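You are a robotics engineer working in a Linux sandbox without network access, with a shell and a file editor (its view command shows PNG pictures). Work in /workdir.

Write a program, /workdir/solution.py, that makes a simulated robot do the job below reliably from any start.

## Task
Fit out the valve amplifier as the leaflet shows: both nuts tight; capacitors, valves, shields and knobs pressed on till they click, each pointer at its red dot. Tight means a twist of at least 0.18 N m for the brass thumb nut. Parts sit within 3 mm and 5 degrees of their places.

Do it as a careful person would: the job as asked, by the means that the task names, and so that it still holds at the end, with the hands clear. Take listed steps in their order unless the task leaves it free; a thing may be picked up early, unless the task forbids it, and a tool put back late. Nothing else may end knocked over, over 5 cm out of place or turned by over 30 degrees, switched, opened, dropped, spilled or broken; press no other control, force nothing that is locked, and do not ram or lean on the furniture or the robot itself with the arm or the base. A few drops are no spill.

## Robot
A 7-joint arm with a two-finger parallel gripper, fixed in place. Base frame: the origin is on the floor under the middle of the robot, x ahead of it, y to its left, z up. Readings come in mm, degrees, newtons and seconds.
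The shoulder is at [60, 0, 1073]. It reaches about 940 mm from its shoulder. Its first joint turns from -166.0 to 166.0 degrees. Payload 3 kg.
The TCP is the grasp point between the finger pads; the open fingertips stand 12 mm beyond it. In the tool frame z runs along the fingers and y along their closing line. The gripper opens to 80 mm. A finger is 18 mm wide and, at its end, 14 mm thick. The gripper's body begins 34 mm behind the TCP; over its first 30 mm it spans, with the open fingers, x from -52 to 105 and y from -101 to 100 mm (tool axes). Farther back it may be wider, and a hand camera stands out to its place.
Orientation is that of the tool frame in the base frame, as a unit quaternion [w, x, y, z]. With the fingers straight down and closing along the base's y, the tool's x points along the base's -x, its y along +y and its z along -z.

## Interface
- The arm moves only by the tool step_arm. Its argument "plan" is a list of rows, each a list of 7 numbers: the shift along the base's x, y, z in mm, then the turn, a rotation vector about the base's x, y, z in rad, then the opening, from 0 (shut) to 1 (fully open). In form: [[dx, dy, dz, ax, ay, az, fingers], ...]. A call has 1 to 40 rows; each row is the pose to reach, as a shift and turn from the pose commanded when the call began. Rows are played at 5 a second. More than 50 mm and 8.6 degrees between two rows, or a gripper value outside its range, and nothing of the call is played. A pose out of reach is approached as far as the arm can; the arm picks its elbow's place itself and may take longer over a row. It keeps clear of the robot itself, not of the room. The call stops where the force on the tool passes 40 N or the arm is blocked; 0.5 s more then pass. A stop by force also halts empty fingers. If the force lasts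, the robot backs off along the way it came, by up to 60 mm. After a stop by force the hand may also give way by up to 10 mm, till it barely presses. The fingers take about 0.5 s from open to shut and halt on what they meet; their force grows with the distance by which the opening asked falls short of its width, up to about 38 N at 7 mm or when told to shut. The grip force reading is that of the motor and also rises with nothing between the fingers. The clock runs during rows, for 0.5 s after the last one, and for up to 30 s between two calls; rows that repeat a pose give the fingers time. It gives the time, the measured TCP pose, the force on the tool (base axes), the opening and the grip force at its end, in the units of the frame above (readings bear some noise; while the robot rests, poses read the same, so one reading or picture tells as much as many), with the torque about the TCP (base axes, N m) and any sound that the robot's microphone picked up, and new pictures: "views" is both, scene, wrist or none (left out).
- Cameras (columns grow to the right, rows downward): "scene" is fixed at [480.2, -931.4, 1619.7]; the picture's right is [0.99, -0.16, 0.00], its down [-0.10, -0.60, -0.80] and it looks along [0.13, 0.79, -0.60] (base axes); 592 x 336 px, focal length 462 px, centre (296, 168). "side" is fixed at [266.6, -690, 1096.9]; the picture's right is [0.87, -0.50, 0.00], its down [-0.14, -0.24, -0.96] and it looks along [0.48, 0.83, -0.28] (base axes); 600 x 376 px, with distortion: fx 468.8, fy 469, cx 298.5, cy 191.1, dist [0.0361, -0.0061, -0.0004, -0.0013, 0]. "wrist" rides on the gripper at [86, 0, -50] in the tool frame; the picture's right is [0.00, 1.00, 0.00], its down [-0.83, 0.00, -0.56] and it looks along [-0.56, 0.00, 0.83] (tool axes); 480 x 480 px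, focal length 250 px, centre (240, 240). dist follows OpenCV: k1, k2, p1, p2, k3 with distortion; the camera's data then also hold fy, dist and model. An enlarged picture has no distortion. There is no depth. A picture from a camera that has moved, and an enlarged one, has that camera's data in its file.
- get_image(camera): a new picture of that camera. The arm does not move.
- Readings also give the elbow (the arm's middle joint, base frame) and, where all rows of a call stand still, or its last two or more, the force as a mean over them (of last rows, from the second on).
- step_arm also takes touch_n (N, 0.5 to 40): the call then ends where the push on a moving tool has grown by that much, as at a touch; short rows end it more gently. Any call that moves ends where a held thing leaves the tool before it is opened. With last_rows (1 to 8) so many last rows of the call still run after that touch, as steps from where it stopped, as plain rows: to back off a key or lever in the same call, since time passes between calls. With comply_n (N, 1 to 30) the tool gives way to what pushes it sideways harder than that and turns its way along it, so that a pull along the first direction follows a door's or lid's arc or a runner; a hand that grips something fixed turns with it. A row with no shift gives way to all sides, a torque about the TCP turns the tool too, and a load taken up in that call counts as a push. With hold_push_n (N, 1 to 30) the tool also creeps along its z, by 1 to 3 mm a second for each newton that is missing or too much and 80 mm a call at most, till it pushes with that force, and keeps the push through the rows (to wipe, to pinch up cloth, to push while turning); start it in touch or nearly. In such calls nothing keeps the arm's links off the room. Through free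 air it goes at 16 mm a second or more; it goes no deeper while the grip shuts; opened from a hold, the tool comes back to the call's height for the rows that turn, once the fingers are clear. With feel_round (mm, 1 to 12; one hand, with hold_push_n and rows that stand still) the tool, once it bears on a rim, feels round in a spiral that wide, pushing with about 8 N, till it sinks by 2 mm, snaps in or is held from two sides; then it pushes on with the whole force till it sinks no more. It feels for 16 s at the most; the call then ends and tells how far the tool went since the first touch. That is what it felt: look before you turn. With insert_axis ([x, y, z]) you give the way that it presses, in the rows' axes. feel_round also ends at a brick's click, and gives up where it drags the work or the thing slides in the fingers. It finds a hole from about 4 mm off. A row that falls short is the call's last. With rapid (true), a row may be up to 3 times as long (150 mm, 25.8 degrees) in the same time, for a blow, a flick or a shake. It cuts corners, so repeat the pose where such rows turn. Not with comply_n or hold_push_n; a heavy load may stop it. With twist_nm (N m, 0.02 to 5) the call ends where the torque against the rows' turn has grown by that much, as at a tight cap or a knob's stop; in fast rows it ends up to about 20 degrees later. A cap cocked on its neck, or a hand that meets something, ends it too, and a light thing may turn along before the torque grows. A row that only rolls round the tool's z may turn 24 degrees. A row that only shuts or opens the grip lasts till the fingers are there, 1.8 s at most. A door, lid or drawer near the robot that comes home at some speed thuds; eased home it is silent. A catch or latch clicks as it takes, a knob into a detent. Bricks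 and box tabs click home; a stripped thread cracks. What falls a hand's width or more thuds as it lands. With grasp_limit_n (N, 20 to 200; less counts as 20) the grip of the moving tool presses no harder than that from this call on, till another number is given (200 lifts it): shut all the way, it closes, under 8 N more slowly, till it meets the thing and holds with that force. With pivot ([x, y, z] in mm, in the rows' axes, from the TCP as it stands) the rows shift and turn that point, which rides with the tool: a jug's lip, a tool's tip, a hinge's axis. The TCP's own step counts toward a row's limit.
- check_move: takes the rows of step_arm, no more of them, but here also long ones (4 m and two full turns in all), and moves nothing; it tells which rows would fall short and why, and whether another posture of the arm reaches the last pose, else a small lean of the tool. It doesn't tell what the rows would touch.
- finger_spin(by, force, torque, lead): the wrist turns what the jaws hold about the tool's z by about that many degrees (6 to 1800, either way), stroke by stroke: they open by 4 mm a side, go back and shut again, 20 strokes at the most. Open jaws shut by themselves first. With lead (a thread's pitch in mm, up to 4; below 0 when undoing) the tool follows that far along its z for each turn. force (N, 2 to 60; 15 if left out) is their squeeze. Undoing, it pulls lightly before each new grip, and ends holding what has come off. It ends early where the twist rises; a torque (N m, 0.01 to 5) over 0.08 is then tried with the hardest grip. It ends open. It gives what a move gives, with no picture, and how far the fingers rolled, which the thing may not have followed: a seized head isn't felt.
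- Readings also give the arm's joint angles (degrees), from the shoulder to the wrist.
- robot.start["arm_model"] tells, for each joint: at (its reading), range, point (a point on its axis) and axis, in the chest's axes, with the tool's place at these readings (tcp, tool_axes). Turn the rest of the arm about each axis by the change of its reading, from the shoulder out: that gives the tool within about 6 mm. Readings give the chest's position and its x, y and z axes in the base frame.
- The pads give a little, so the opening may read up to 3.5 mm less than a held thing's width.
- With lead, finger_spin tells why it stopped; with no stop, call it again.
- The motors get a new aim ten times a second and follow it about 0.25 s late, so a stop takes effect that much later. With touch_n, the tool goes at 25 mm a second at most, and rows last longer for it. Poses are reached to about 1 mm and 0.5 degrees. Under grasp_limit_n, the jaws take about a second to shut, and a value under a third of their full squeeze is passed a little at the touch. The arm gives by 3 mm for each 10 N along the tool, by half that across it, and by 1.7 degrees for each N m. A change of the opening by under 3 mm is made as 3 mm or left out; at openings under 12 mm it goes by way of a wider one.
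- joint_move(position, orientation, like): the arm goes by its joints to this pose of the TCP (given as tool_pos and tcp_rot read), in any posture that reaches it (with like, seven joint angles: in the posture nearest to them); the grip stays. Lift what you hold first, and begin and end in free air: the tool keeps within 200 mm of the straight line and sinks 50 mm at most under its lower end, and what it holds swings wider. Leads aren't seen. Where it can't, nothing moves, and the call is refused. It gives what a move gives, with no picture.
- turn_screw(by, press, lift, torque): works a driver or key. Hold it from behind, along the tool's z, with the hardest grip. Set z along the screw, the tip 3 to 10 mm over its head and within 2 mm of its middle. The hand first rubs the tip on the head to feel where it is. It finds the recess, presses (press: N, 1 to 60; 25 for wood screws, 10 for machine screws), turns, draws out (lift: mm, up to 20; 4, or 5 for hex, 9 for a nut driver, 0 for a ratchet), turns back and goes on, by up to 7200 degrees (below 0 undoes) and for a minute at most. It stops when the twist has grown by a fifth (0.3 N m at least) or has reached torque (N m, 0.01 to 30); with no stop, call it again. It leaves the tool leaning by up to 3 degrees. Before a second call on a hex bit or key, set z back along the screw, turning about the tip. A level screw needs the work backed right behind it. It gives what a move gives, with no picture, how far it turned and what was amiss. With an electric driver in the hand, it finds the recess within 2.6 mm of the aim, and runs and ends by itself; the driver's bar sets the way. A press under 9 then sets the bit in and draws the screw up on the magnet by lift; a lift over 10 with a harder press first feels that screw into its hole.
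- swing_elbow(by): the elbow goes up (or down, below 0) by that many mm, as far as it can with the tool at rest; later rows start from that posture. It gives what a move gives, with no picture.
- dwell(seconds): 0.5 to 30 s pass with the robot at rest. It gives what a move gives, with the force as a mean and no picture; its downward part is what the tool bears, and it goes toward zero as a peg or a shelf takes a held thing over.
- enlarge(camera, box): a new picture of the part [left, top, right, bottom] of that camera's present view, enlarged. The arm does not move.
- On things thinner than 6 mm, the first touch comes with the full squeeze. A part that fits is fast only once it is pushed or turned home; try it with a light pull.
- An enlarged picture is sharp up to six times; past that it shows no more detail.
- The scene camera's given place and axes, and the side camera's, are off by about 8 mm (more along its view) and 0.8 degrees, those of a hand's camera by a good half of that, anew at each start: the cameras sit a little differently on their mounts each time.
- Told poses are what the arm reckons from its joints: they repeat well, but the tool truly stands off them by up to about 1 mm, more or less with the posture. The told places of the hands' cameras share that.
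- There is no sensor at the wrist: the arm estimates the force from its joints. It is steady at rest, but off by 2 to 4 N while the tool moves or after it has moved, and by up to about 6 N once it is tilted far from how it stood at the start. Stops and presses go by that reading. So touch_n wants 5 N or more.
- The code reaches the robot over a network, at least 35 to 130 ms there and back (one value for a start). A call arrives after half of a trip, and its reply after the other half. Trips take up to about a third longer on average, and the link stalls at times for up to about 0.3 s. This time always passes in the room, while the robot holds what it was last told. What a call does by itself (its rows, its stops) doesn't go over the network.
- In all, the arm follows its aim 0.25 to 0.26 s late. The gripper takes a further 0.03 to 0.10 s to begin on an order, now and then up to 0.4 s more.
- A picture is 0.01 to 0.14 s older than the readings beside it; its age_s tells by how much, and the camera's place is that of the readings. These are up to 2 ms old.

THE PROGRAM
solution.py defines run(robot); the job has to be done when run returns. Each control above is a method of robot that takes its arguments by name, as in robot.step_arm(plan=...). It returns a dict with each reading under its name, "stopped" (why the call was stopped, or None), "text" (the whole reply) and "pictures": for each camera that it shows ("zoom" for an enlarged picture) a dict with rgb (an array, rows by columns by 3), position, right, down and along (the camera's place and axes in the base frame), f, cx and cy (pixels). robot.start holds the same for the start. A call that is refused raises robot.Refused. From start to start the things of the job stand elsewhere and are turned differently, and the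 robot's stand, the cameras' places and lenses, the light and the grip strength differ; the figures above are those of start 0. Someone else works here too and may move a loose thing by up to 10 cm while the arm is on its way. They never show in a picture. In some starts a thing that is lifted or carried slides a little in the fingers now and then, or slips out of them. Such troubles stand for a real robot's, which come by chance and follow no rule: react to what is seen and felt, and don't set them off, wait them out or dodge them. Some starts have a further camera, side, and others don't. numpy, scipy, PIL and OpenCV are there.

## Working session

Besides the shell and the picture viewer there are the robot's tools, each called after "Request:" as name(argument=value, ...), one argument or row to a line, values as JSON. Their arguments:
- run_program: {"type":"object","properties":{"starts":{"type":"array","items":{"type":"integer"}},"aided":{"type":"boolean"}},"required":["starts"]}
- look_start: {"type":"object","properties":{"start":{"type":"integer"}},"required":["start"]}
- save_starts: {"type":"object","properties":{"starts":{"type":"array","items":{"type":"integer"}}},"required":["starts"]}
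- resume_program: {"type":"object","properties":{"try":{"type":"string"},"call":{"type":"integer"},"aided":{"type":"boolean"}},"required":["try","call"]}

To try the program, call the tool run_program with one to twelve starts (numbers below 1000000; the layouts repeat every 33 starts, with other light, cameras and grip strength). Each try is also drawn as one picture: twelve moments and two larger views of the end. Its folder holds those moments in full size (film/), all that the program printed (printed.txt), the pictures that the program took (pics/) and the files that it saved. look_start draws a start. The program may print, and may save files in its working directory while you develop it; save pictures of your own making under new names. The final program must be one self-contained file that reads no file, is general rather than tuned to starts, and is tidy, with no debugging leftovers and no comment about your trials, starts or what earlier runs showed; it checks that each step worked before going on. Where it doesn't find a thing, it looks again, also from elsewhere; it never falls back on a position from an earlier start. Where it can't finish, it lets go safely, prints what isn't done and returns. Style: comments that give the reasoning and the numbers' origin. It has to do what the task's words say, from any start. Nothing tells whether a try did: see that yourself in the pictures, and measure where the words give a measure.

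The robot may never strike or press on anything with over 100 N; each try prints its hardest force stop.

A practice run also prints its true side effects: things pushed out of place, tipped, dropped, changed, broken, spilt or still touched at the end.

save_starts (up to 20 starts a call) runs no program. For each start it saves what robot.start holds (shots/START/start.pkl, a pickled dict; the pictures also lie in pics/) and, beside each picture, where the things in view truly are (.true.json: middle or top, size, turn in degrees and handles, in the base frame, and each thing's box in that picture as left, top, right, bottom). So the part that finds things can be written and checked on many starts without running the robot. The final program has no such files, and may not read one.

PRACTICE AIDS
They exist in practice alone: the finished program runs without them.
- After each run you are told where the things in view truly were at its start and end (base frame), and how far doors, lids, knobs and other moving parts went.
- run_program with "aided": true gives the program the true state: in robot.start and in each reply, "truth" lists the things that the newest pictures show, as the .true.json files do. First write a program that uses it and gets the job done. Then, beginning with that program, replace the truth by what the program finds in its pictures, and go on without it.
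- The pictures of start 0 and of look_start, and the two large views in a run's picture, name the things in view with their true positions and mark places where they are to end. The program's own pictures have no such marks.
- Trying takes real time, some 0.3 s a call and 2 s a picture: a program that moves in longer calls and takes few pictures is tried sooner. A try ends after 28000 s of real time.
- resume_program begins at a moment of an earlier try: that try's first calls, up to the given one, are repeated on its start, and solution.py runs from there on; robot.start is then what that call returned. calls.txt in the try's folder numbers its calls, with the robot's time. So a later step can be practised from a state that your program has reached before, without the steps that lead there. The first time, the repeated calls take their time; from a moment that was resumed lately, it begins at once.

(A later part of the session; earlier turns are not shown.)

View /workdir/tmp/m.png

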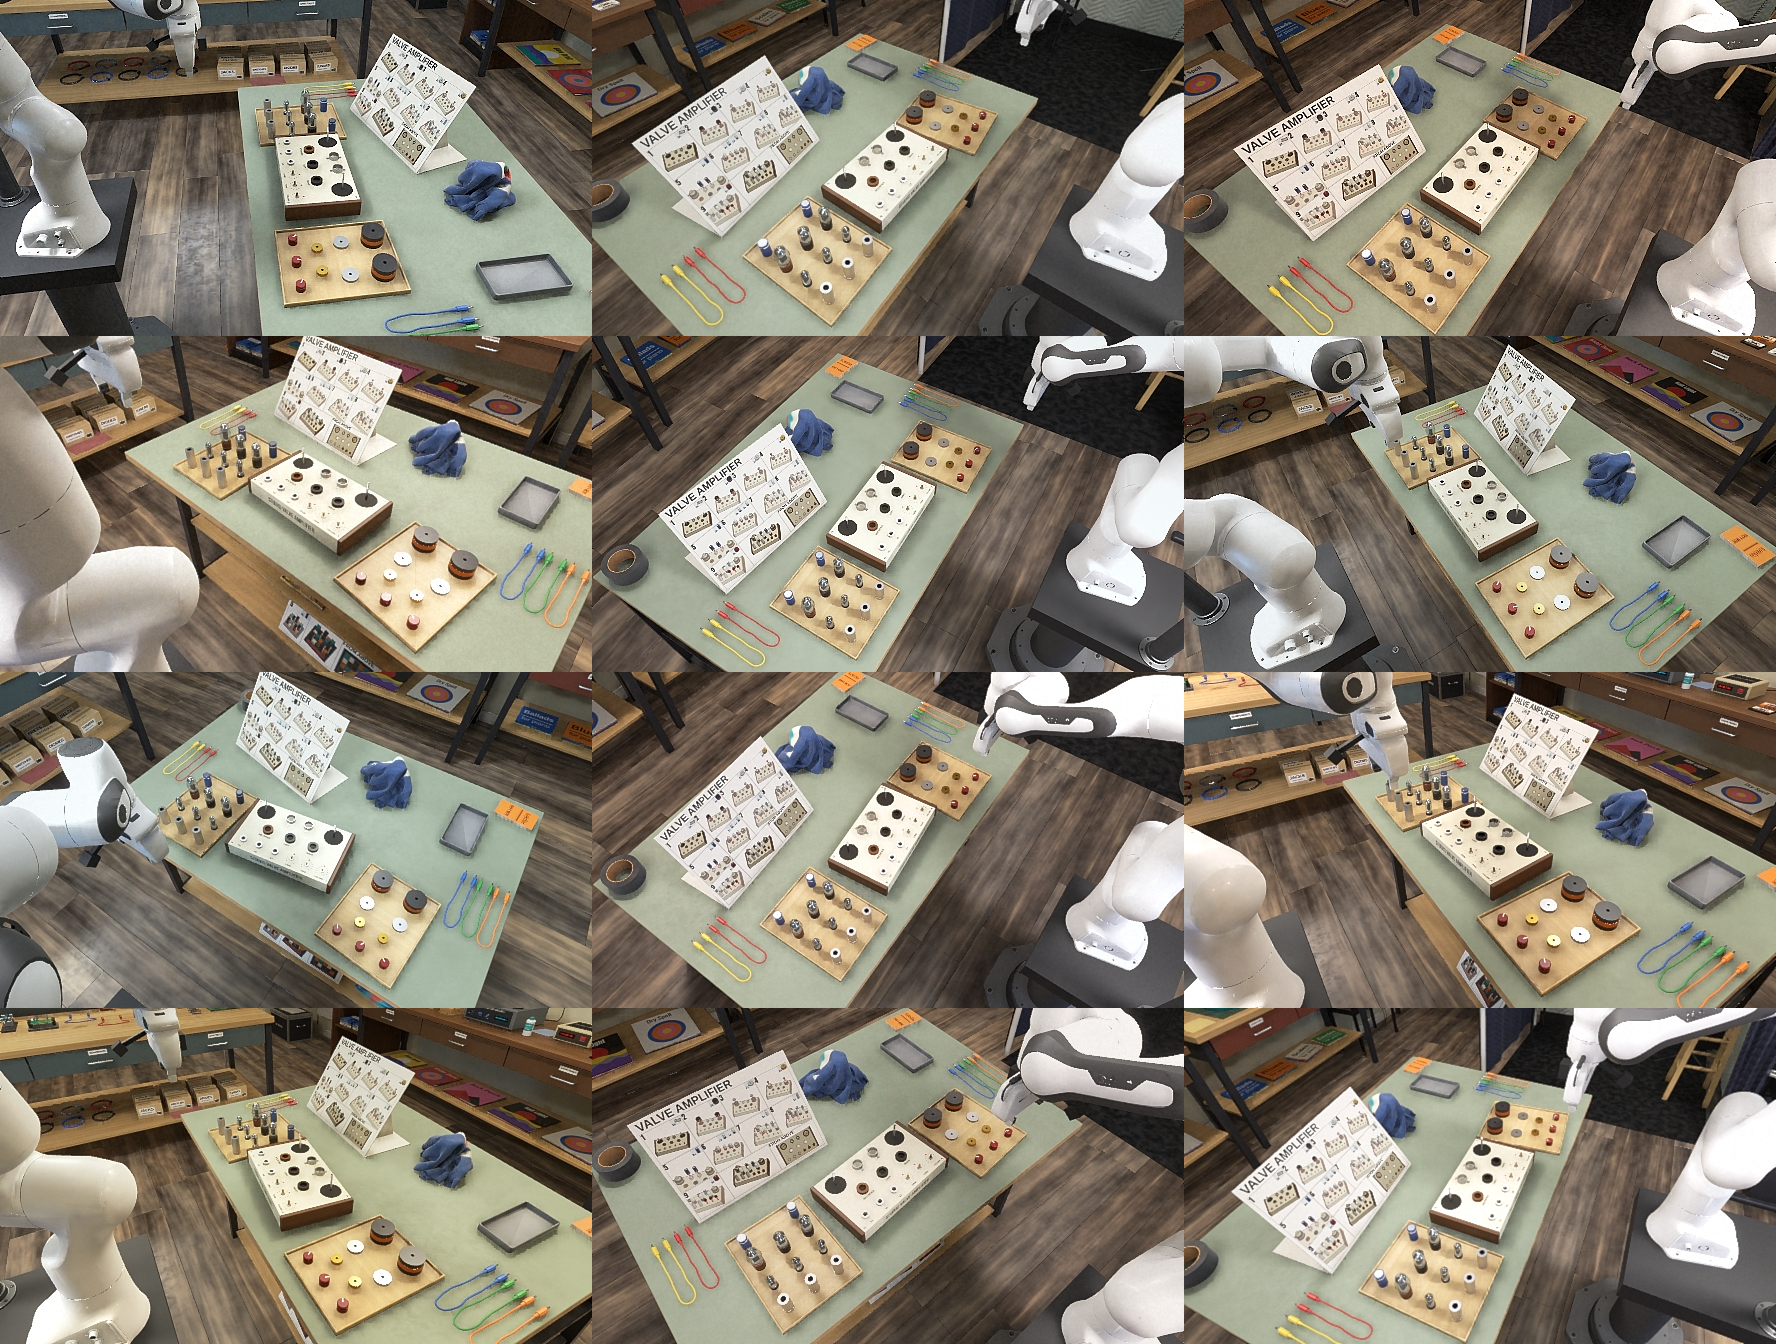

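```bash
cd /workdir; cat > lib0.py <<'E'
import numpy as np, math
from scipy.spatial.transform import Rotation as Rot
from PIL import Image
DOWN=np.diag([-1.,1,-1])
def Rz(d): return Rot.from_euler('z',d,degrees=True).as_matrix()
def Ry(d): return Rot.from_euler('y',d,degrees=True).as_matrix()
def Rx(d): return Rot.from_euler('x',d,degrees=True).as_matrix()
def q2R(q): return Rot.from_quat([q[1],q[2],q[3],q[0]]).as_matrix()
class Arm:
    def __init__(s,robot):
        s.r=robot; s.last=robot.start
        s.p=np.array(robot.start['tool_pos'],float); s.R=q2R(robot.start['tcp_rot']); s.g=robot.start['finger_gap']/80
    def go(s,p=None,R=None,g=None,step=40,hold=1,**kw):
        p=s.p if p is None else np.array(p,float); R=s.R if R is None else R
        if g is not None: s.g=g
        d=p-s.p; rv=Rot.from_matrix(R@s.R.T).as_rotvec()
        n=max(1,math.ceil(np.linalg.norm(d)/step),math.ceil(np.degrees(np.linalg.norm(rv))/8))
        rows=[[*(d*k/n),*(rv*k/n),s.g] for k in range(1,n+1)]
        rows+= [rows[-1]]*hold
        r=s.r.step_arm(plan=[[float(x) for x in w] for w in rows],**kw); s.last=r
        if r['stopped']:
            s.p=np.array(r['tool_pos'],float); s.R=q2R(r['tcp_rot'])
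        else: s.p=p; s.R=R
        return r
def save(pic,name): Image.fromarray(np.asarray(pic['rgb']).astype(np.uint8)).save(name)
E
cat > solution.py <<'E'
exec(open('/workdir/lib0.py').read())
def run(robot):
    a=Arm(robot)
    print([t['name'] for t in robot.start.get('truth',[])])
    r=a.go([760,250,1050],Ry(-15)@DOWN,views='both'); print(r['text'])
    r=robot.enlarge(camera='wrist',box=[120,160,360,400]); print(r['text'])
    r=robot.enlarge(camera='side',box=[290,80,460,220]); print(r['text'])
    r=a.go([700,122,980],DOWN,views='wrist'); print(r['text'])
    r=a.go([700,430,980],DOWN,views='wrist'); print(r['text'])
    r=a.go([700,-200,950],DOWN,views='wrist'); print(r['text'])
E
```

```text
(no output)
```

Request:
run_program(
  starts=[0],
  aided=true,
)

```text
start 0: the program ran to its end; ended at 11 s after 6 calls; force stops 0; side effects: none; picture: runs/003_start0/film.png
truly, at the start (base frame, mm): amplifier chassis middle [698.0, 122.0, 794.0], turned -92.0 degrees; ring transformer middle [799.0, -148.0, 763.0], turned -91.0 degrees; clamp disc middle [719.0, -147.0, 749.0], turned -91.0 degrees; ring transformer middle [798.0, -252.0, 763.0], turned -91.0 degrees; clamp disc middle [718.0, -251.0, 749.0], turned -91.0 degrees; small valve middle [666.0, 502.0, 773.0], turned -90.0 degrees; valve shield middle [598.0, 502.0, 776.0], turned -90.0 degrees; small valve middle [666.0, 430.0, 773.0], turned -90.0 degrees; valve shield middle [598.0, 430.0, 776.0], turned -90.0 degrees; small valve middle [666.0, 358.0, 773.0], turned -90.0 degrees; valve shield middle [598.0, 358.0, 776.0], turned -90.0 degrees; rectifier valve middle [734.0, 502.0, 791.0], turned -90.0 degrees; power valve middle [734.0, 430.0, 786.0],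 turned -90.0 degrees; power valve middle [734.0, 358.0, 786.0], turned -90.0 degrees; can capacitor middle [802.0, 502.0, 770.0], turned -90.0 degrees; can capacitor middle [802.0, 358.0, 770.0], turned -90.0 degrees
truly, at the end (base frame, mm): amplifier chassis middle [698.0, 122.0, 794.0], turned -92.0 degrees; ring transformer middle [799.0, -148.0, 763.0], turned -91.0 degrees; clamp disc middle [719.0, -147.0, 749.0], turned -91.0 degrees; ring transformer middle [798.0, -252.0, 763.0], turned -91.0 degrees; clamp disc middle [718.0, -251.0, 749.0], turned -91.0 degrees; small valve middle [666.0, 502.0, 773.0], turned -90.0 degrees; valve shield middle [598.0, 502.0, 776.0], turned -90.0 degrees; small valve middle [666.0, 430.0, 773.0], turned -90.0 degrees; valve shield middle [598.0, 430.0, 776.0], turned -90.0 degrees; small valve middle [666.0, 358.0, 773.0], turned -90.0 degrees; valve shield middle [598.0, 358.0, 776.0], turned -90.0 degrees; rectifier valve middle [734.0, 502.0, 791.0], turned -90.0 degrees; power valve middle [734.0, 430.0, 786.0], turned -90.0 degrees; power valve middle [734.0, 358.0, 786.0], turned -90.0 degrees; can capacitor middle [802.0, 502.0, 770.0], turned -90.0 degrees; can capacitor middle [802.0, 358.0, 770.0], turned -90.0 degrees
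['amplifier chassis', 'ring transformer', 'clamp disc', 'ring transformer', 'clamp disc', 'small valve', 'valve shield', 'small valve', 'valve shield', 'small valve', 'valve shield', 'rectifier valve', 'power valve', 'power valve', 'can capacitor', 'can capacitor']
clock: 2.8
tool_pos: [760.1, 249.9, 1049.6]
tcp_rot: [0.129, 0.002, 0.992, 0.0]
wrist_force: [-0.3, 0.6, 0.4]
ft_torque: [0.06, -0.06, 0.05]
finger_gap: 80.0
gripper_force: 0.1
joint angles: [27.3, 28.9, -8.4, 85.5, -1.4, 51.9, 21.4]
elbow: [265.1, 92.1, 1309.9]
joints allow a turn about the tool's z of: [120.0, -240.0]
chest position: [0.2, -0.0, 1073.0]
chest axes: [[1.0, -0.0001, 0.0], [0.0001, 1.0, 0.0], [0.0, 0.0, 1.0]]
2.00 times; it has an f, cx and cy of its own
2.70 times; it has an f, cx and cy of its own
clock: 4.7
tool_pos: [700.0, 121.5, 979.9]
tcp_rot: [0.002, 0.001, 1.0, 0.003]
wrist_force: [0.4, 1.0, 0.4]
ft_torque: [0.04, 0.15, 0.16]
finger_gap: 80.0
gripper_force: 0.1
joint angles: [20.2, 23.1, -10.7, 101.2, 5.3, 55.9, 7.5]
elbow: [251.0, 54.1, 1332.0]
joints allow a turn about the tool's z of: [140.0, -230.0]
chest position: [0.1, -0.0, 1073.0]
chest axes: [[1.0, -0.0001, 0.0], [0.0001, 1.0, 0.0], [0.0, 0.0, 1.0]]
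clock: 7.2
tool_pos: [699.3, 429.8, 980.0]
tcp_rot: [0.0, 0.002, 1.0, 0.0]
wrist_force: [-1.0, 0.0, 0.4]
ft_torque: [0.04, -0.09, -0.04]
finger_gap: 80.0
gripper_force: 0.0
joint angles: [36.0, 48.5, -3.6, 58.7, 2.8, 72.9, 33.0]
elbow: [298.9, 167.1, 1221.1]
joints allow a turn about the tool's z of: [90.0, -250.0]
chest position: [0.1, -0.0, 1073.0]
chest axes: [[1.0, 0.0001, 0.0], [-0.0001, 1.0, 0.0], [0.0, 0.0, 1.0]]
clock: 11.4
tool_pos: [700.3, -200.6, 950.4]
tcp_rot: [0.0, 0.002, 1.0, 0.001]
wrist_force: [0.3, 0.6, 0.3]
ft_torque: [0.11, -0.06, 0.07]
finger_gap: 80.0
gripper_force: 0.1
joint angles: [-3.5, 29.2, -16.1, 97.1, 9.6, 55.1, -23.0]
elbow: [280.9, -36.9, 1309.9]
joints allow a turn about the tool's z of: [160.0, -200.0]
chest position: [0.1, -0.0, 1073.0]
chest axes: [[1.0, -0.0001, 0.0], [0.0001, 1.0, 0.0], [0.0, 0.0, 1.0]]
```

```bash
cd /workdir; ls -R runs/003_start0; cat runs/003_start0/calls.txt; cat runs/003_start0/pics/*zoom*.json
```

```text
runs/003_start0:
calls.txt
film
film.png
pics
printed.txt
solution.py

runs/003_start0/film:
00_0s.png
01_0s.png
02_3s.png
03_3s.png
04_3s.png
05_3s.png
06_11s.png
07_11s.png
08_11s.png
09_11s.png
10_11s.png
11_11s.png

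runs/003_start0/pics:
000_scene.json
000_scene.png
000_side.json
000_side.png
000_wrist.json
000_wrist.png
001_scene.json
001_scene.png
001_wrist.json
001_wrist.png
002_zoom.json
002_zoom.png
003_zoom.json
003_zoom.png
004_wrist.json
004_wrist.png
005_wrist.json
005_wrist.png
006_wrist.json
006_wrist.png
1 2.8 s step_arm
2 2.9 s enlarge
3 3.0 s enlarge
4 4.7 s step_arm
5 7.2 s step_arm
6 11.4 s step_arm
{"position": [665.3, 249.7, 1076.2], "right": [0.0042, 1.0, 0.0011], "down": [0.6551, -0.0036, 0.7555], "along": [0.7555, -0.0024, -0.6551], "f": 500.2, "cx": 240.0, "cy": 160.0, "age_s": 0.119}{"position": [266.6, -690.0, 1096.9], "right": [0.8667, -0.4988, 0.0], "down": [-0.1383, -0.2403, -0.9608], "along": [0.4793, 0.8327, -0.2773], "f": 1263.6, "cx": 94.3, "cy": 298.6, "age_s": 0.136}
```

View /workdir/runs/003_start0/pics/002_zoom.png

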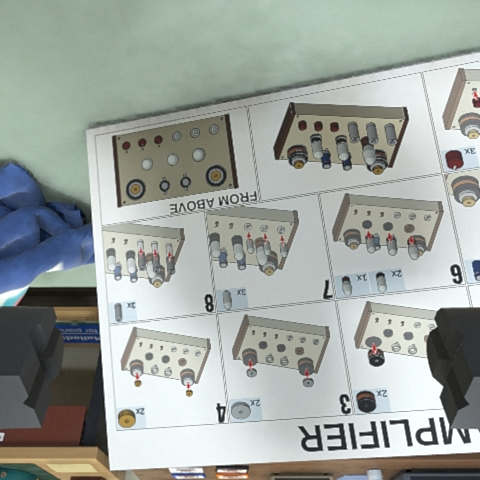

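View /workdir/runs/003_start0/pics/003_zoom.png

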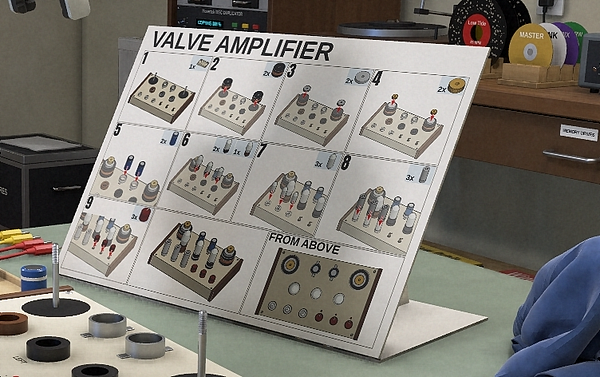

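```bash
cd /workdir; cat > mont.py <<'E'
import sys
from PIL import Image, ImageDraw
def mont(files,out,cols=3,scale=1,label=True):
    ims=[Image.open(f).convert('RGB') for f in files]
    ims=[i.resize((int(i.width*scale),int(i.height*scale)),Image.LANCZOS) for i in ims]
    w=max(i.width for i in ims);h=max(i.height for i in ims)
    W=Image.new('RGB',(w*min(cols,len(ims)),h*((len(ims)+cols-1)//cols)))
    for k,i in enumerate(ims):
        if label: ImageDraw.Draw(i).text((2,2),files[k].split('/')[-1][:-4],fill=(255,0,255))
        W.paste(i,(w*(k%cols),h*(k//cols)))
    W.save(out)
if __name__=='__main__':
    mont(sys.argv[3:],'/workdir/tmp/m.png',int(sys.argv[1]),float(sys.argv[2]))
E
python3 mont.py 2 1.4 runs/003_start0/pics/00[1456]_wrist.png
```

```text
(no output)
```

View /workdir/tmp/m.png

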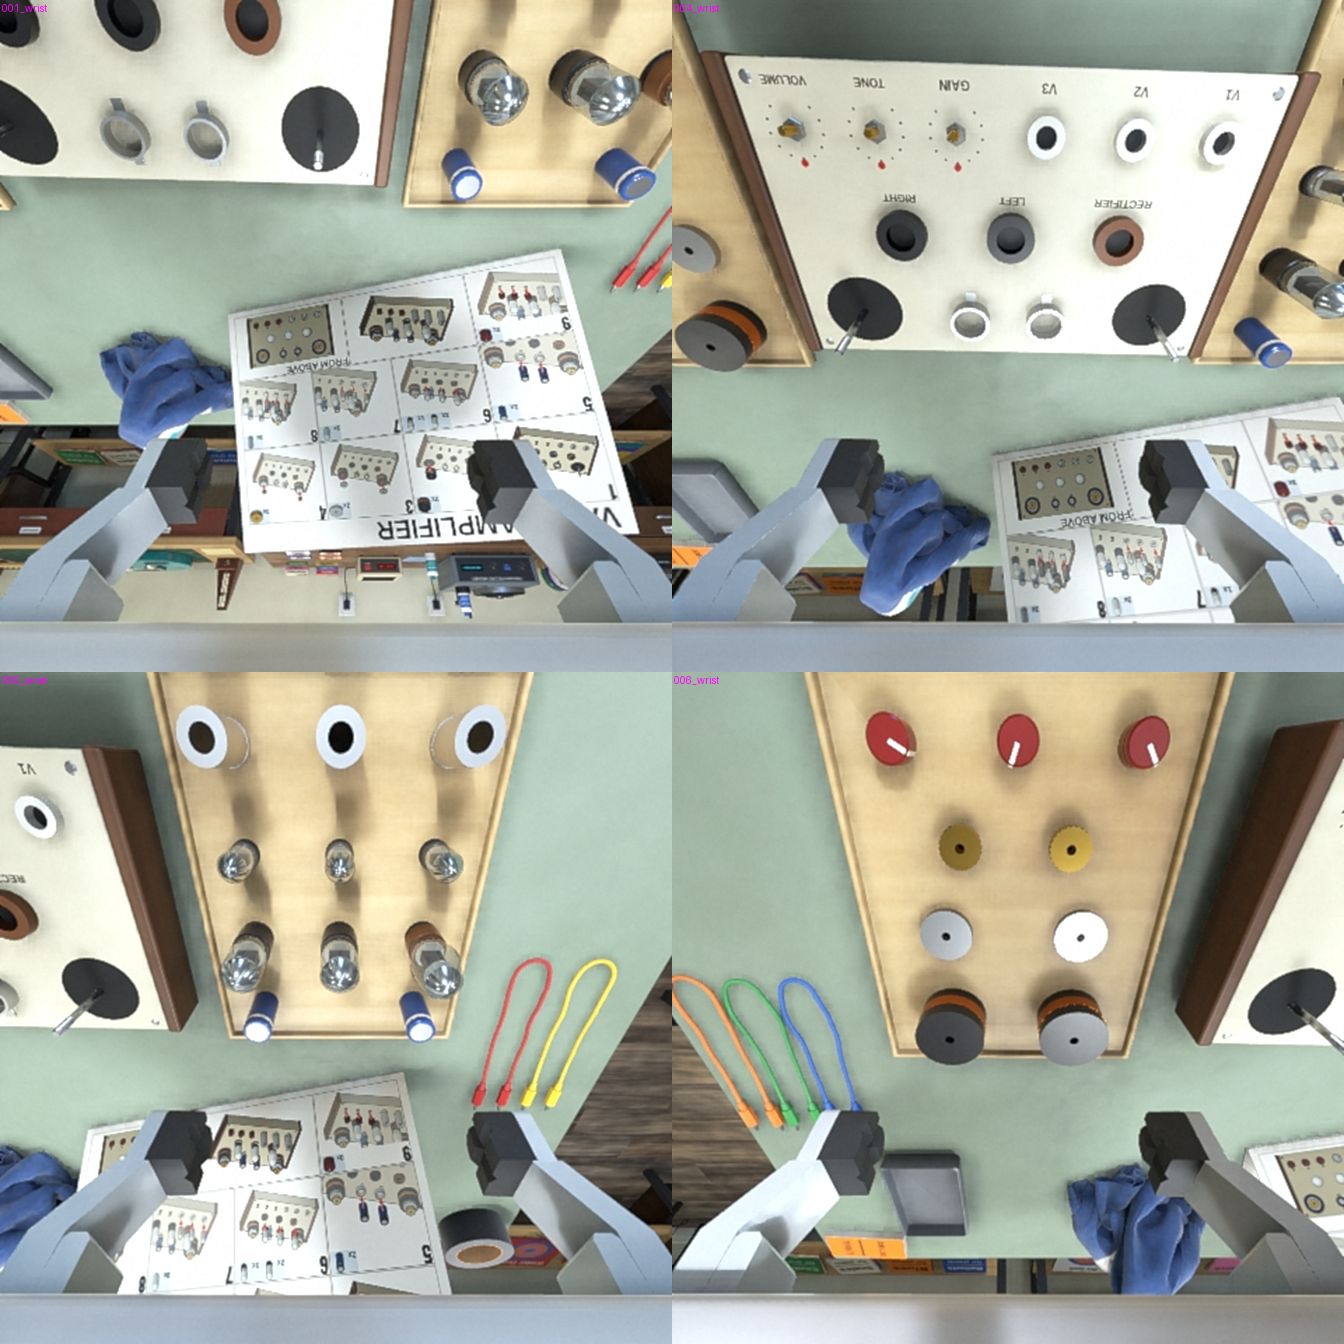

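```bash
cd /workdir; cat > solution.py <<'E'
exec(open('/workdir/lib0.py').read())
def proj(pic,P):
    d=np.array(P,float)-pic['position']; z=d@pic['along']
    return np.array([pic['cx']+pic['f']*(d@pic['right'])/z,pic['cy']+pic['f']*(d@pic['down'])/z])
def run(robot):
    a=Arm(robot)
    r=a.go([760,250,1050],Ry(-15)@DOWN,views='wrist')
    r=a.go([790,270,980],Ry(-35)@DOWN,views='wrist')
    for y in (90,190,290):
      for x in (90,190,290,380):
        robot.enlarge(camera='wrist',box=[x,y,x+100,y+100])
    r=a.go([700,122,980],DOWN,views='wrist')
    for b in ([60,40,160,140],[160,40,260,140],[240,50,340,150],[340,50,440,150],[120,120,280,200],[180,190,290,260],[300,180,400,280],[280,130,360,210]):
        robot.enlarge(camera='wrist',box=b)
E
```

```text
(no output)
```

Request:
run_program(
  starts=[0],
)

```text
start 0: the program ran to its end; ended at 9 s after 23 calls; force stops 0; side effects: none; picture: runs/004_start0/film.png
truly, at the start (base frame, mm): amplifier chassis middle [698.0, 122.0, 794.0], turned -92.0 degrees; ring transformer middle [799.0, -148.0, 763.0], turned -91.0 degrees; clamp disc middle [719.0, -147.0, 749.0], turned -91.0 degrees; ring transformer middle [798.0, -252.0, 763.0], turned -91.0 degrees; clamp disc middle [718.0, -251.0, 749.0], turned -91.0 degrees; small valve middle [666.0, 502.0, 773.0], turned -90.0 degrees; valve shield middle [598.0, 502.0, 776.0], turned -90.0 degrees; small valve middle [666.0, 430.0, 773.0], turned -90.0 degrees; valve shield middle [598.0, 430.0, 776.0], turned -90.0 degrees; small valve middle [666.0, 358.0, 773.0], turned -90.0 degrees; valve shield middle [598.0, 358.0, 776.0], turned -90.0 degrees; rectifier valve middle [734.0, 502.0, 791.0], turned -90.0 degrees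; power valve middle [734.0, 430.0, 786.0], turned -90.0 degrees; power valve middle [734.0, 358.0, 786.0], turned -90.0 degrees; can capacitor middle [802.0, 502.0, 770.0], turned -90.0 degrees; can capacitor middle [802.0, 358.0, 770.0], turned -90.0 degrees
truly, at the end (base frame, mm): amplifier chassis middle [698.0, 122.0, 794.0], turned -92.0 degrees; ring transformer middle [799.0, -148.0, 763.0], turned -91.0 degrees; clamp disc middle [719.0, -147.0, 749.0], turned -91.0 degrees; ring transformer middle [798.0, -252.0, 763.0], turned -91.0 degrees; clamp disc middle [718.0, -251.0, 749.0], turned -91.0 degrees; small valve middle [666.0, 502.0, 773.0], turned -90.0 degrees; valve shield middle [598.0, 502.0, 776.0], turned -90.0 degrees; small valve middle [666.0, 430.0, 773.0], turned -90.0 degrees; valve shield middle [598.0, 430.0, 776.0], turned -90.0 degrees; small valve middle [666.0, 358.0, 773.0], turned -90.0 degrees; valve shield middle [598.0, 358.0, 776.0], turned -90.0 degrees; rectifier valve middle [734.0, 502.0, 791.0], turned -90.0 degrees; power valve middle [734.0, 430.0, 786.0], turned -90.0 degrees; power valve middle [734.0, 358.0, 786.0], turned -90.0 degrees; can capacitor middle [802.0, 502.0, 770.0], turned -90.0 degrees; can capacitor middle [802.0, 358.0, 770.0], turned -90.0 degrees
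```

```bash
cd /workdir; python3 - <<'E'
from PIL import Image
W=Image.new('RGB',(480*4,480*3))
for k in range(12):
    W.paste(Image.open(f'runs/004_start0/pics/{k+3:03d}_zoom.png'),(480*(k%4),480*(k//4)))
W.rotate(180).save('tmp/l.png')
E
python3 mont.py 4 1 runs/004_start0/pics/01[6-9]_zoom.png runs/004_start0/pics/02*_zoom.png
```

```text
Traceback (most recent call last):
  File "<stdin>", line 4, in <module>
FileNotFoundError: [Errno 2] No such file or directory: 'runs/004_start0/pics/009_zoom.png'
```

View /workdir/tmp/l.png

```text
The path /workdir/tmp/l.png does not exist. Please provide a valid path.
```

View /workdir/tmp/m.png

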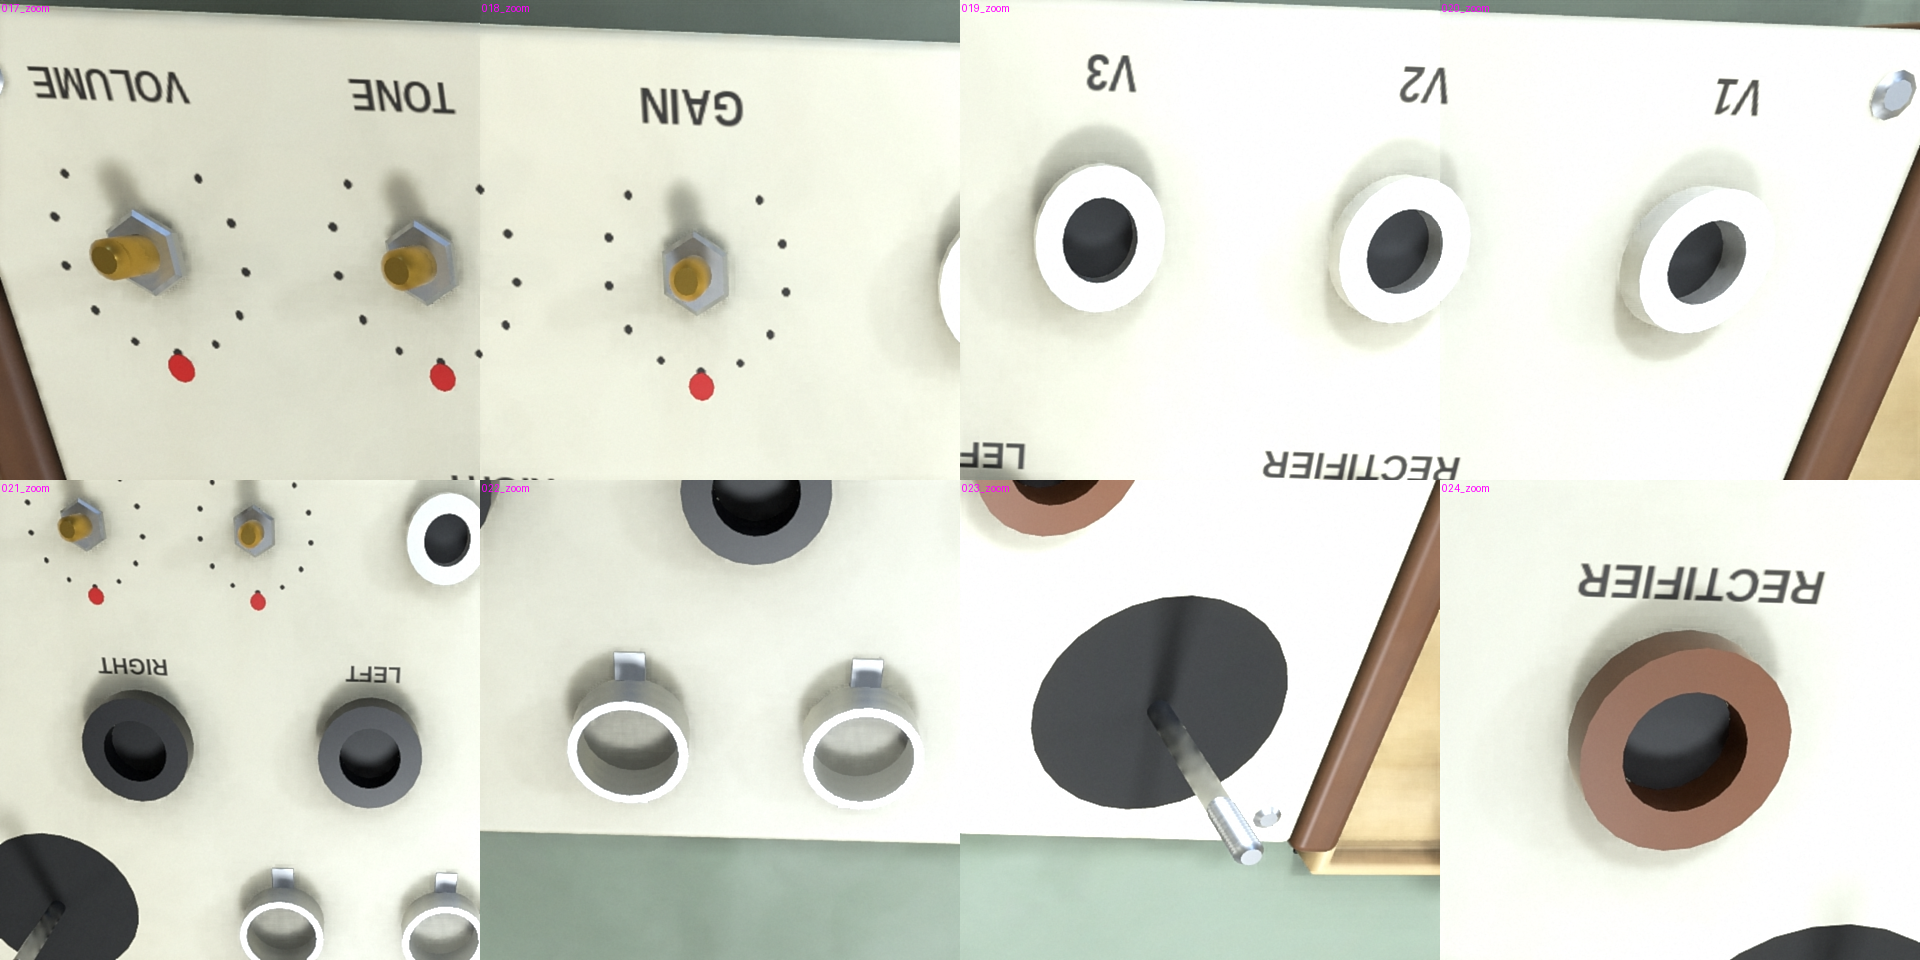

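```bash
cd /workdir; ls runs/004_start0/pics/*.png; cat runs/004_start0/calls.txt; python3 - <<'E'
from PIL import Image
import glob
fs=sorted(glob.glob('runs/004_start0/pics/*_zoom.png'))[:12]
W=Image.new('RGB',(480*4,480*3))
for k,f in enumerate(fs):
    W.paste(Image.open(f),(480*(k%4),480*(k//4)))
W.rotate(180).save('tmp/l.png')
E
```

```text
runs/004_start0/pics/000_scene.png
runs/004_start0/pics/000_side.png
runs/004_start0/pics/000_wrist.png
runs/004_start0/pics/001_wrist.png
runs/004_start0/pics/002_wrist.png
runs/004_start0/pics/003_zoom.png
runs/004_start0/pics/004_zoom.png
runs/004_start0/pics/005_zoom.png
runs/004_start0/pics/006_zoom.png
runs/004_start0/pics/007_zoom.png
runs/004_start0/pics/008_zoom.png
runs/004_start0/pics/010_zoom.png
runs/004_start0/pics/011_zoom.png
runs/004_start0/pics/012_zoom.png
runs/004_start0/pics/013_zoom.png
runs/004_start0/pics/014_zoom.png
runs/004_start0/pics/015_zoom.png
runs/004_start0/pics/016_wrist.png
runs/004_start0/pics/017_zoom.png
runs/004_start0/pics/018_zoom.png
runs/004_start0/pics/019_zoom.png
runs/004_start0/pics/020_zoom.png
runs/004_start0/pics/021_zoom.png
runs/004_start0/pics/022_zoom.png
runs/004_start0/pics/023_zoom.png
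runs/004_start0/pics/024_zoom.png
1 2.9 s step_arm
2 4.3 s step_arm
3 4.5 s enlarge
4 4.6 s enlarge
5 4.7 s enlarge
6 4.8 s enlarge
7 4.9 s enlarge
8 5.1 s enlarge
9 5.2 s enlarge
10 5.3 s enlarge
11 5.5 s enlarge
12 5.6 s enlarge
13 5.7 s enlarge
14 5.8 s enlarge
15 7.7 s step_arm
16 7.8 s enlarge
17 7.9 s enlarge
18 8.0 s enlarge
19 8.1 s enlarge
20 8.2 s enlarge
21 8.4 s enlarge
22 8.5 s enlarge
23 8.6 s enlarge
```

View /workdir/tmp/l.png

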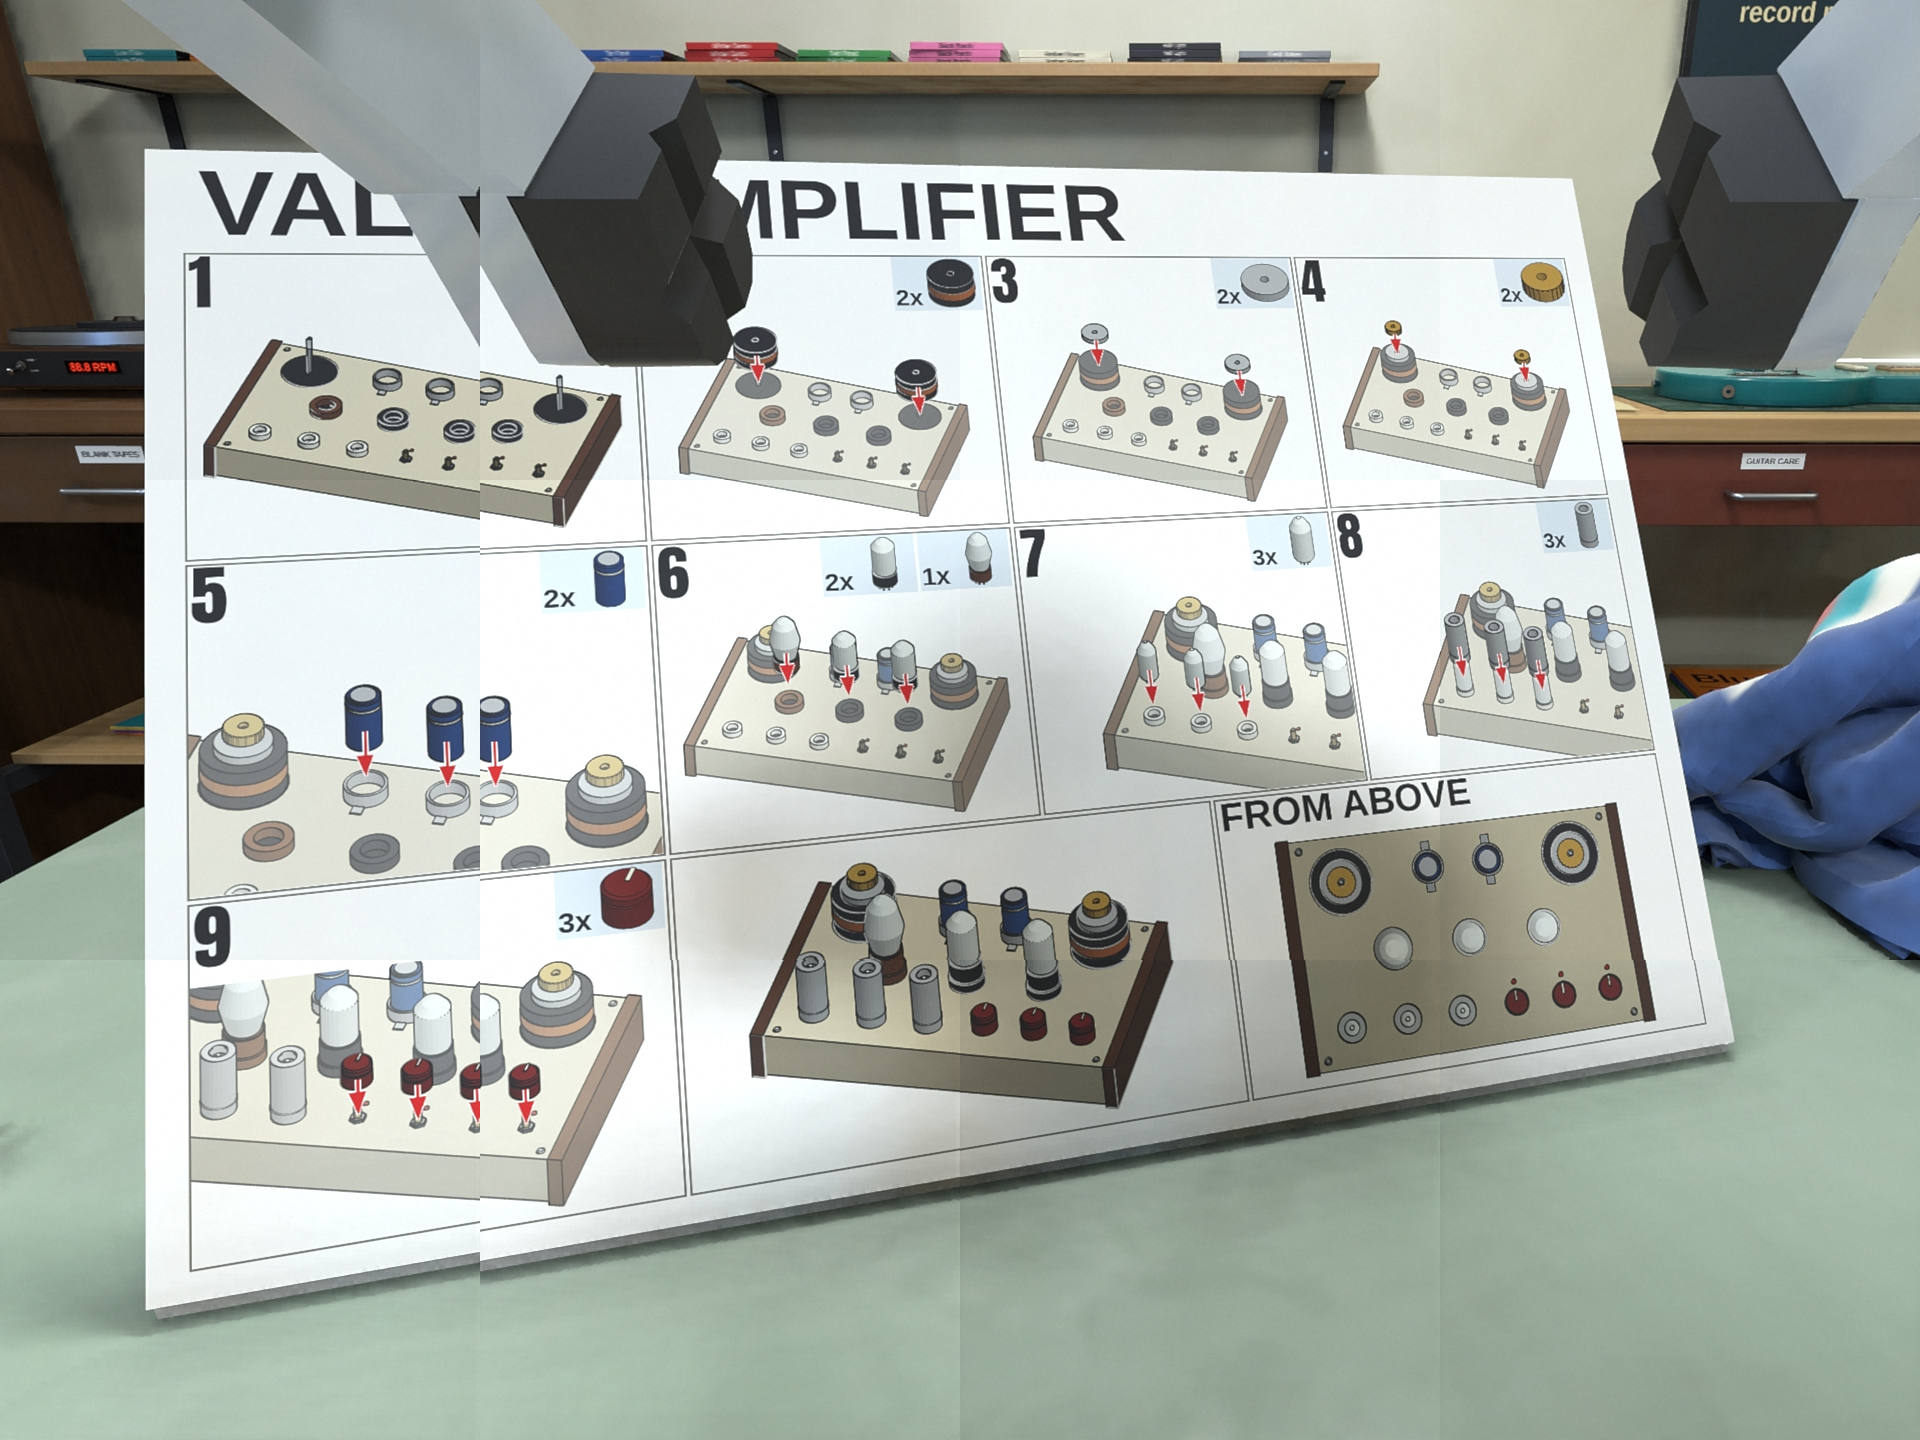

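```bash
cd /workdir; cat >> lib0.py <<'E'
def proj(pic,P):
    d=np.array(P,float)-pic['position']; z=d@pic['along']
    return np.array([pic['cx']+pic['f']*(d@pic['right'])/z,pic['cy']+pic['f']*(d@pic['down'])/z])
E
cat > solution.py <<'E'
exec(open('/workdir/lib0.py').read())
def run(robot):
    a=Arm(robot)
    side=robot.start['pictures']['side']
    P=np.array([470,-340,930.])
    def z(c,w):
        u=proj(side,c); robot.enlarge(camera='side',box=[int(u[0]-w),int(u[1]-w*.627),int(u[0]+w),int(u[1]+w*.627)])
    a.go([470,-340,1044],DOWN)
    a.go(P,Rz(-30)@DOWN); z(P+[-20,0,60],190)
    a.go(P,Rz(-120)@DOWN); z(P+[0,0,60],190); z(P+[0,0,20],80)
    a.go(P,Rz(-120)@DOWN,g=0.3,hold=4); z(P+[0,0,20],80)
    robot.get_image(camera='wrist')
    robot.enlarge(camera='wrist',box=[170,290,310,430])
    a.go(P,Rz(-120)@DOWN,g=0.0,hold=4); z(P+[0,0,20],80)
    robot.enlarge(camera='wrist',box=[170,290,310,430])
    a.go([470,-340,1044],DOWN,g=1)
    z([700,-200,760],130)
    z([700,122,800],90)
    z([700,430,780],55)
    # low views of parts
    a.go([480,430,1000],DOWN)
    a.go([560,430,880],Ry(-25)@DOWN,views='wrist')
    for b in ([120,80,360,320],[190,100,290,200],[190,170,290,270]): robot.enlarge(camera='wrist',box=b)
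E
```

```text
(no output)
```

Request:
run_program(
  starts=[0],
  aided=true,
)

```text
start 0: the program ran to its end; ended at 25 s after 22 calls; force stops 0; side effects: none; picture: runs/005_start0/film.png
truly, at the start (base frame, mm): amplifier chassis middle [698.0, 122.0, 794.0], turned -92.0 degrees; ring transformer middle [799.0, -148.0, 763.0], turned -91.0 degrees; clamp disc middle [719.0, -147.0, 749.0], turned -91.0 degrees; ring transformer middle [798.0, -252.0, 763.0], turned -91.0 degrees; clamp disc middle [718.0, -251.0, 749.0], turned -91.0 degrees; small valve middle [666.0, 502.0, 773.0], turned -90.0 degrees; valve shield middle [598.0, 502.0, 776.0], turned -90.0 degrees; small valve middle [666.0, 430.0, 773.0], turned -90.0 degrees; valve shield middle [598.0, 430.0, 776.0], turned -90.0 degrees; small valve middle [666.0, 358.0, 773.0], turned -90.0 degrees; valve shield middle [598.0, 358.0, 776.0], turned -90.0 degrees; rectifier valve middle [734.0, 502.0, 791.0], turned -90.0 degrees; power valve middle [734.0, 430.0, 786.0], turned -90.0 degrees; power valve middle [734.0, 358.0, 786.0], turned -90.0 degrees; can capacitor middle [802.0, 502.0, 770.0], turned -90.0 degrees; can capacitor middle [802.0, 358.0, 770.0], turned -90.0 degrees
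truly, at the end (base frame, mm): amplifier chassis middle [698.0, 122.0, 794.0], turned -92.0 degrees; ring transformer middle [799.0, -148.0, 763.0], turned -91.0 degrees; clamp disc middle [719.0, -147.0, 749.0], turned -91.0 degrees; ring transformer middle [798.0, -252.0, 763.0], turned -91.0 degrees; clamp disc middle [718.0, -251.0, 749.0], turned -91.0 degrees; small valve middle [666.0, 502.0, 773.0], turned -90.0 degrees; valve shield middle [598.0, 502.0, 776.0], turned -90.0 degrees; small valve middle [666.0, 430.0, 773.0], turned -90.0 degrees; valve shield middle [598.0, 430.0, 776.0], turned -90.0 degrees; small valve middle [666.0, 358.0, 773.0], turned -90.0 degrees; valve shield middle [598.0, 358.0, 776.0], turned -90.0 degrees; rectifier valve middle [734.0, 502.0, 791.0], turned -90.0 degrees; power valve middle [734.0, 430.0, 786.0], turned -90.0 degrees; power valve middle [734.0, 358.0, 786.0], turned -90.0 degrees; can capacitor middle [802.0, 502.0, 770.0], turned -90.0 degrees; can capacitor middle [802.0, 358.0, 770.0], turned -90.0 degrees
```

```bash
cd /workdir; ls runs/005_start0/pics/*.png; F=($(ls runs/005_start0/pics/*_zoom.png)); python3 mont.py 3 1 ${F[@]:0:7} runs/005_start0/pics/00[1-9]_wrist.png; cp tmp/m.png tmp/m1.png;  python3 mont.py 3 1 ${F[@]:7:7}
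```

```text
runs/005_start0/pics/000_scene.png
runs/005_start0/pics/000_side.png
runs/005_start0/pics/000_wrist.png
runs/005_start0/pics/004_zoom.png
runs/005_start0/pics/006_zoom.png
runs/005_start0/pics/007_zoom.png
runs/005_start0/pics/010_zoom.png
runs/005_start0/pics/011_wrist.png
runs/005_start0/pics/012_zoom.png
runs/005_start0/pics/014_zoom.png
runs/005_start0/pics/015_zoom.png
runs/005_start0/pics/018_zoom.png
runs/005_start0/pics/019_zoom.png
runs/005_start0/pics/020_zoom.png
runs/005_start0/pics/023_wrist.png
runs/005_start0/pics/024_zoom.png
runs/005_start0/pics/025_zoom.png
runs/005_start0/pics/026_zoom.pngTraceback (most recent call last):
  File "/workdir/mont.py", line 13, in <module>
    mont(sys.argv[3:],'/workdir/tmp/m.png',int(sys.argv[1]),float(sys.argv[2]))
    ~~~~^^^^^^^^^^^^^^^^^^^^^^^^^^^^^^^^^^^^^^^^^^^^^^^^^^^^^^^^^^^^^^^^^^^^^^^
  File "/workdir/mont.py", line 4, in mont
    ims=[Image.open(f).convert('RGB') for f in files]
         ~~~~~~~~~~^^^
    fp = builtins.open(filename, "rb")
FileNotFoundError: [Errno 2] No such file or directory: 'runs/005_start0/pics/00[1-9]_wrist.png'
```

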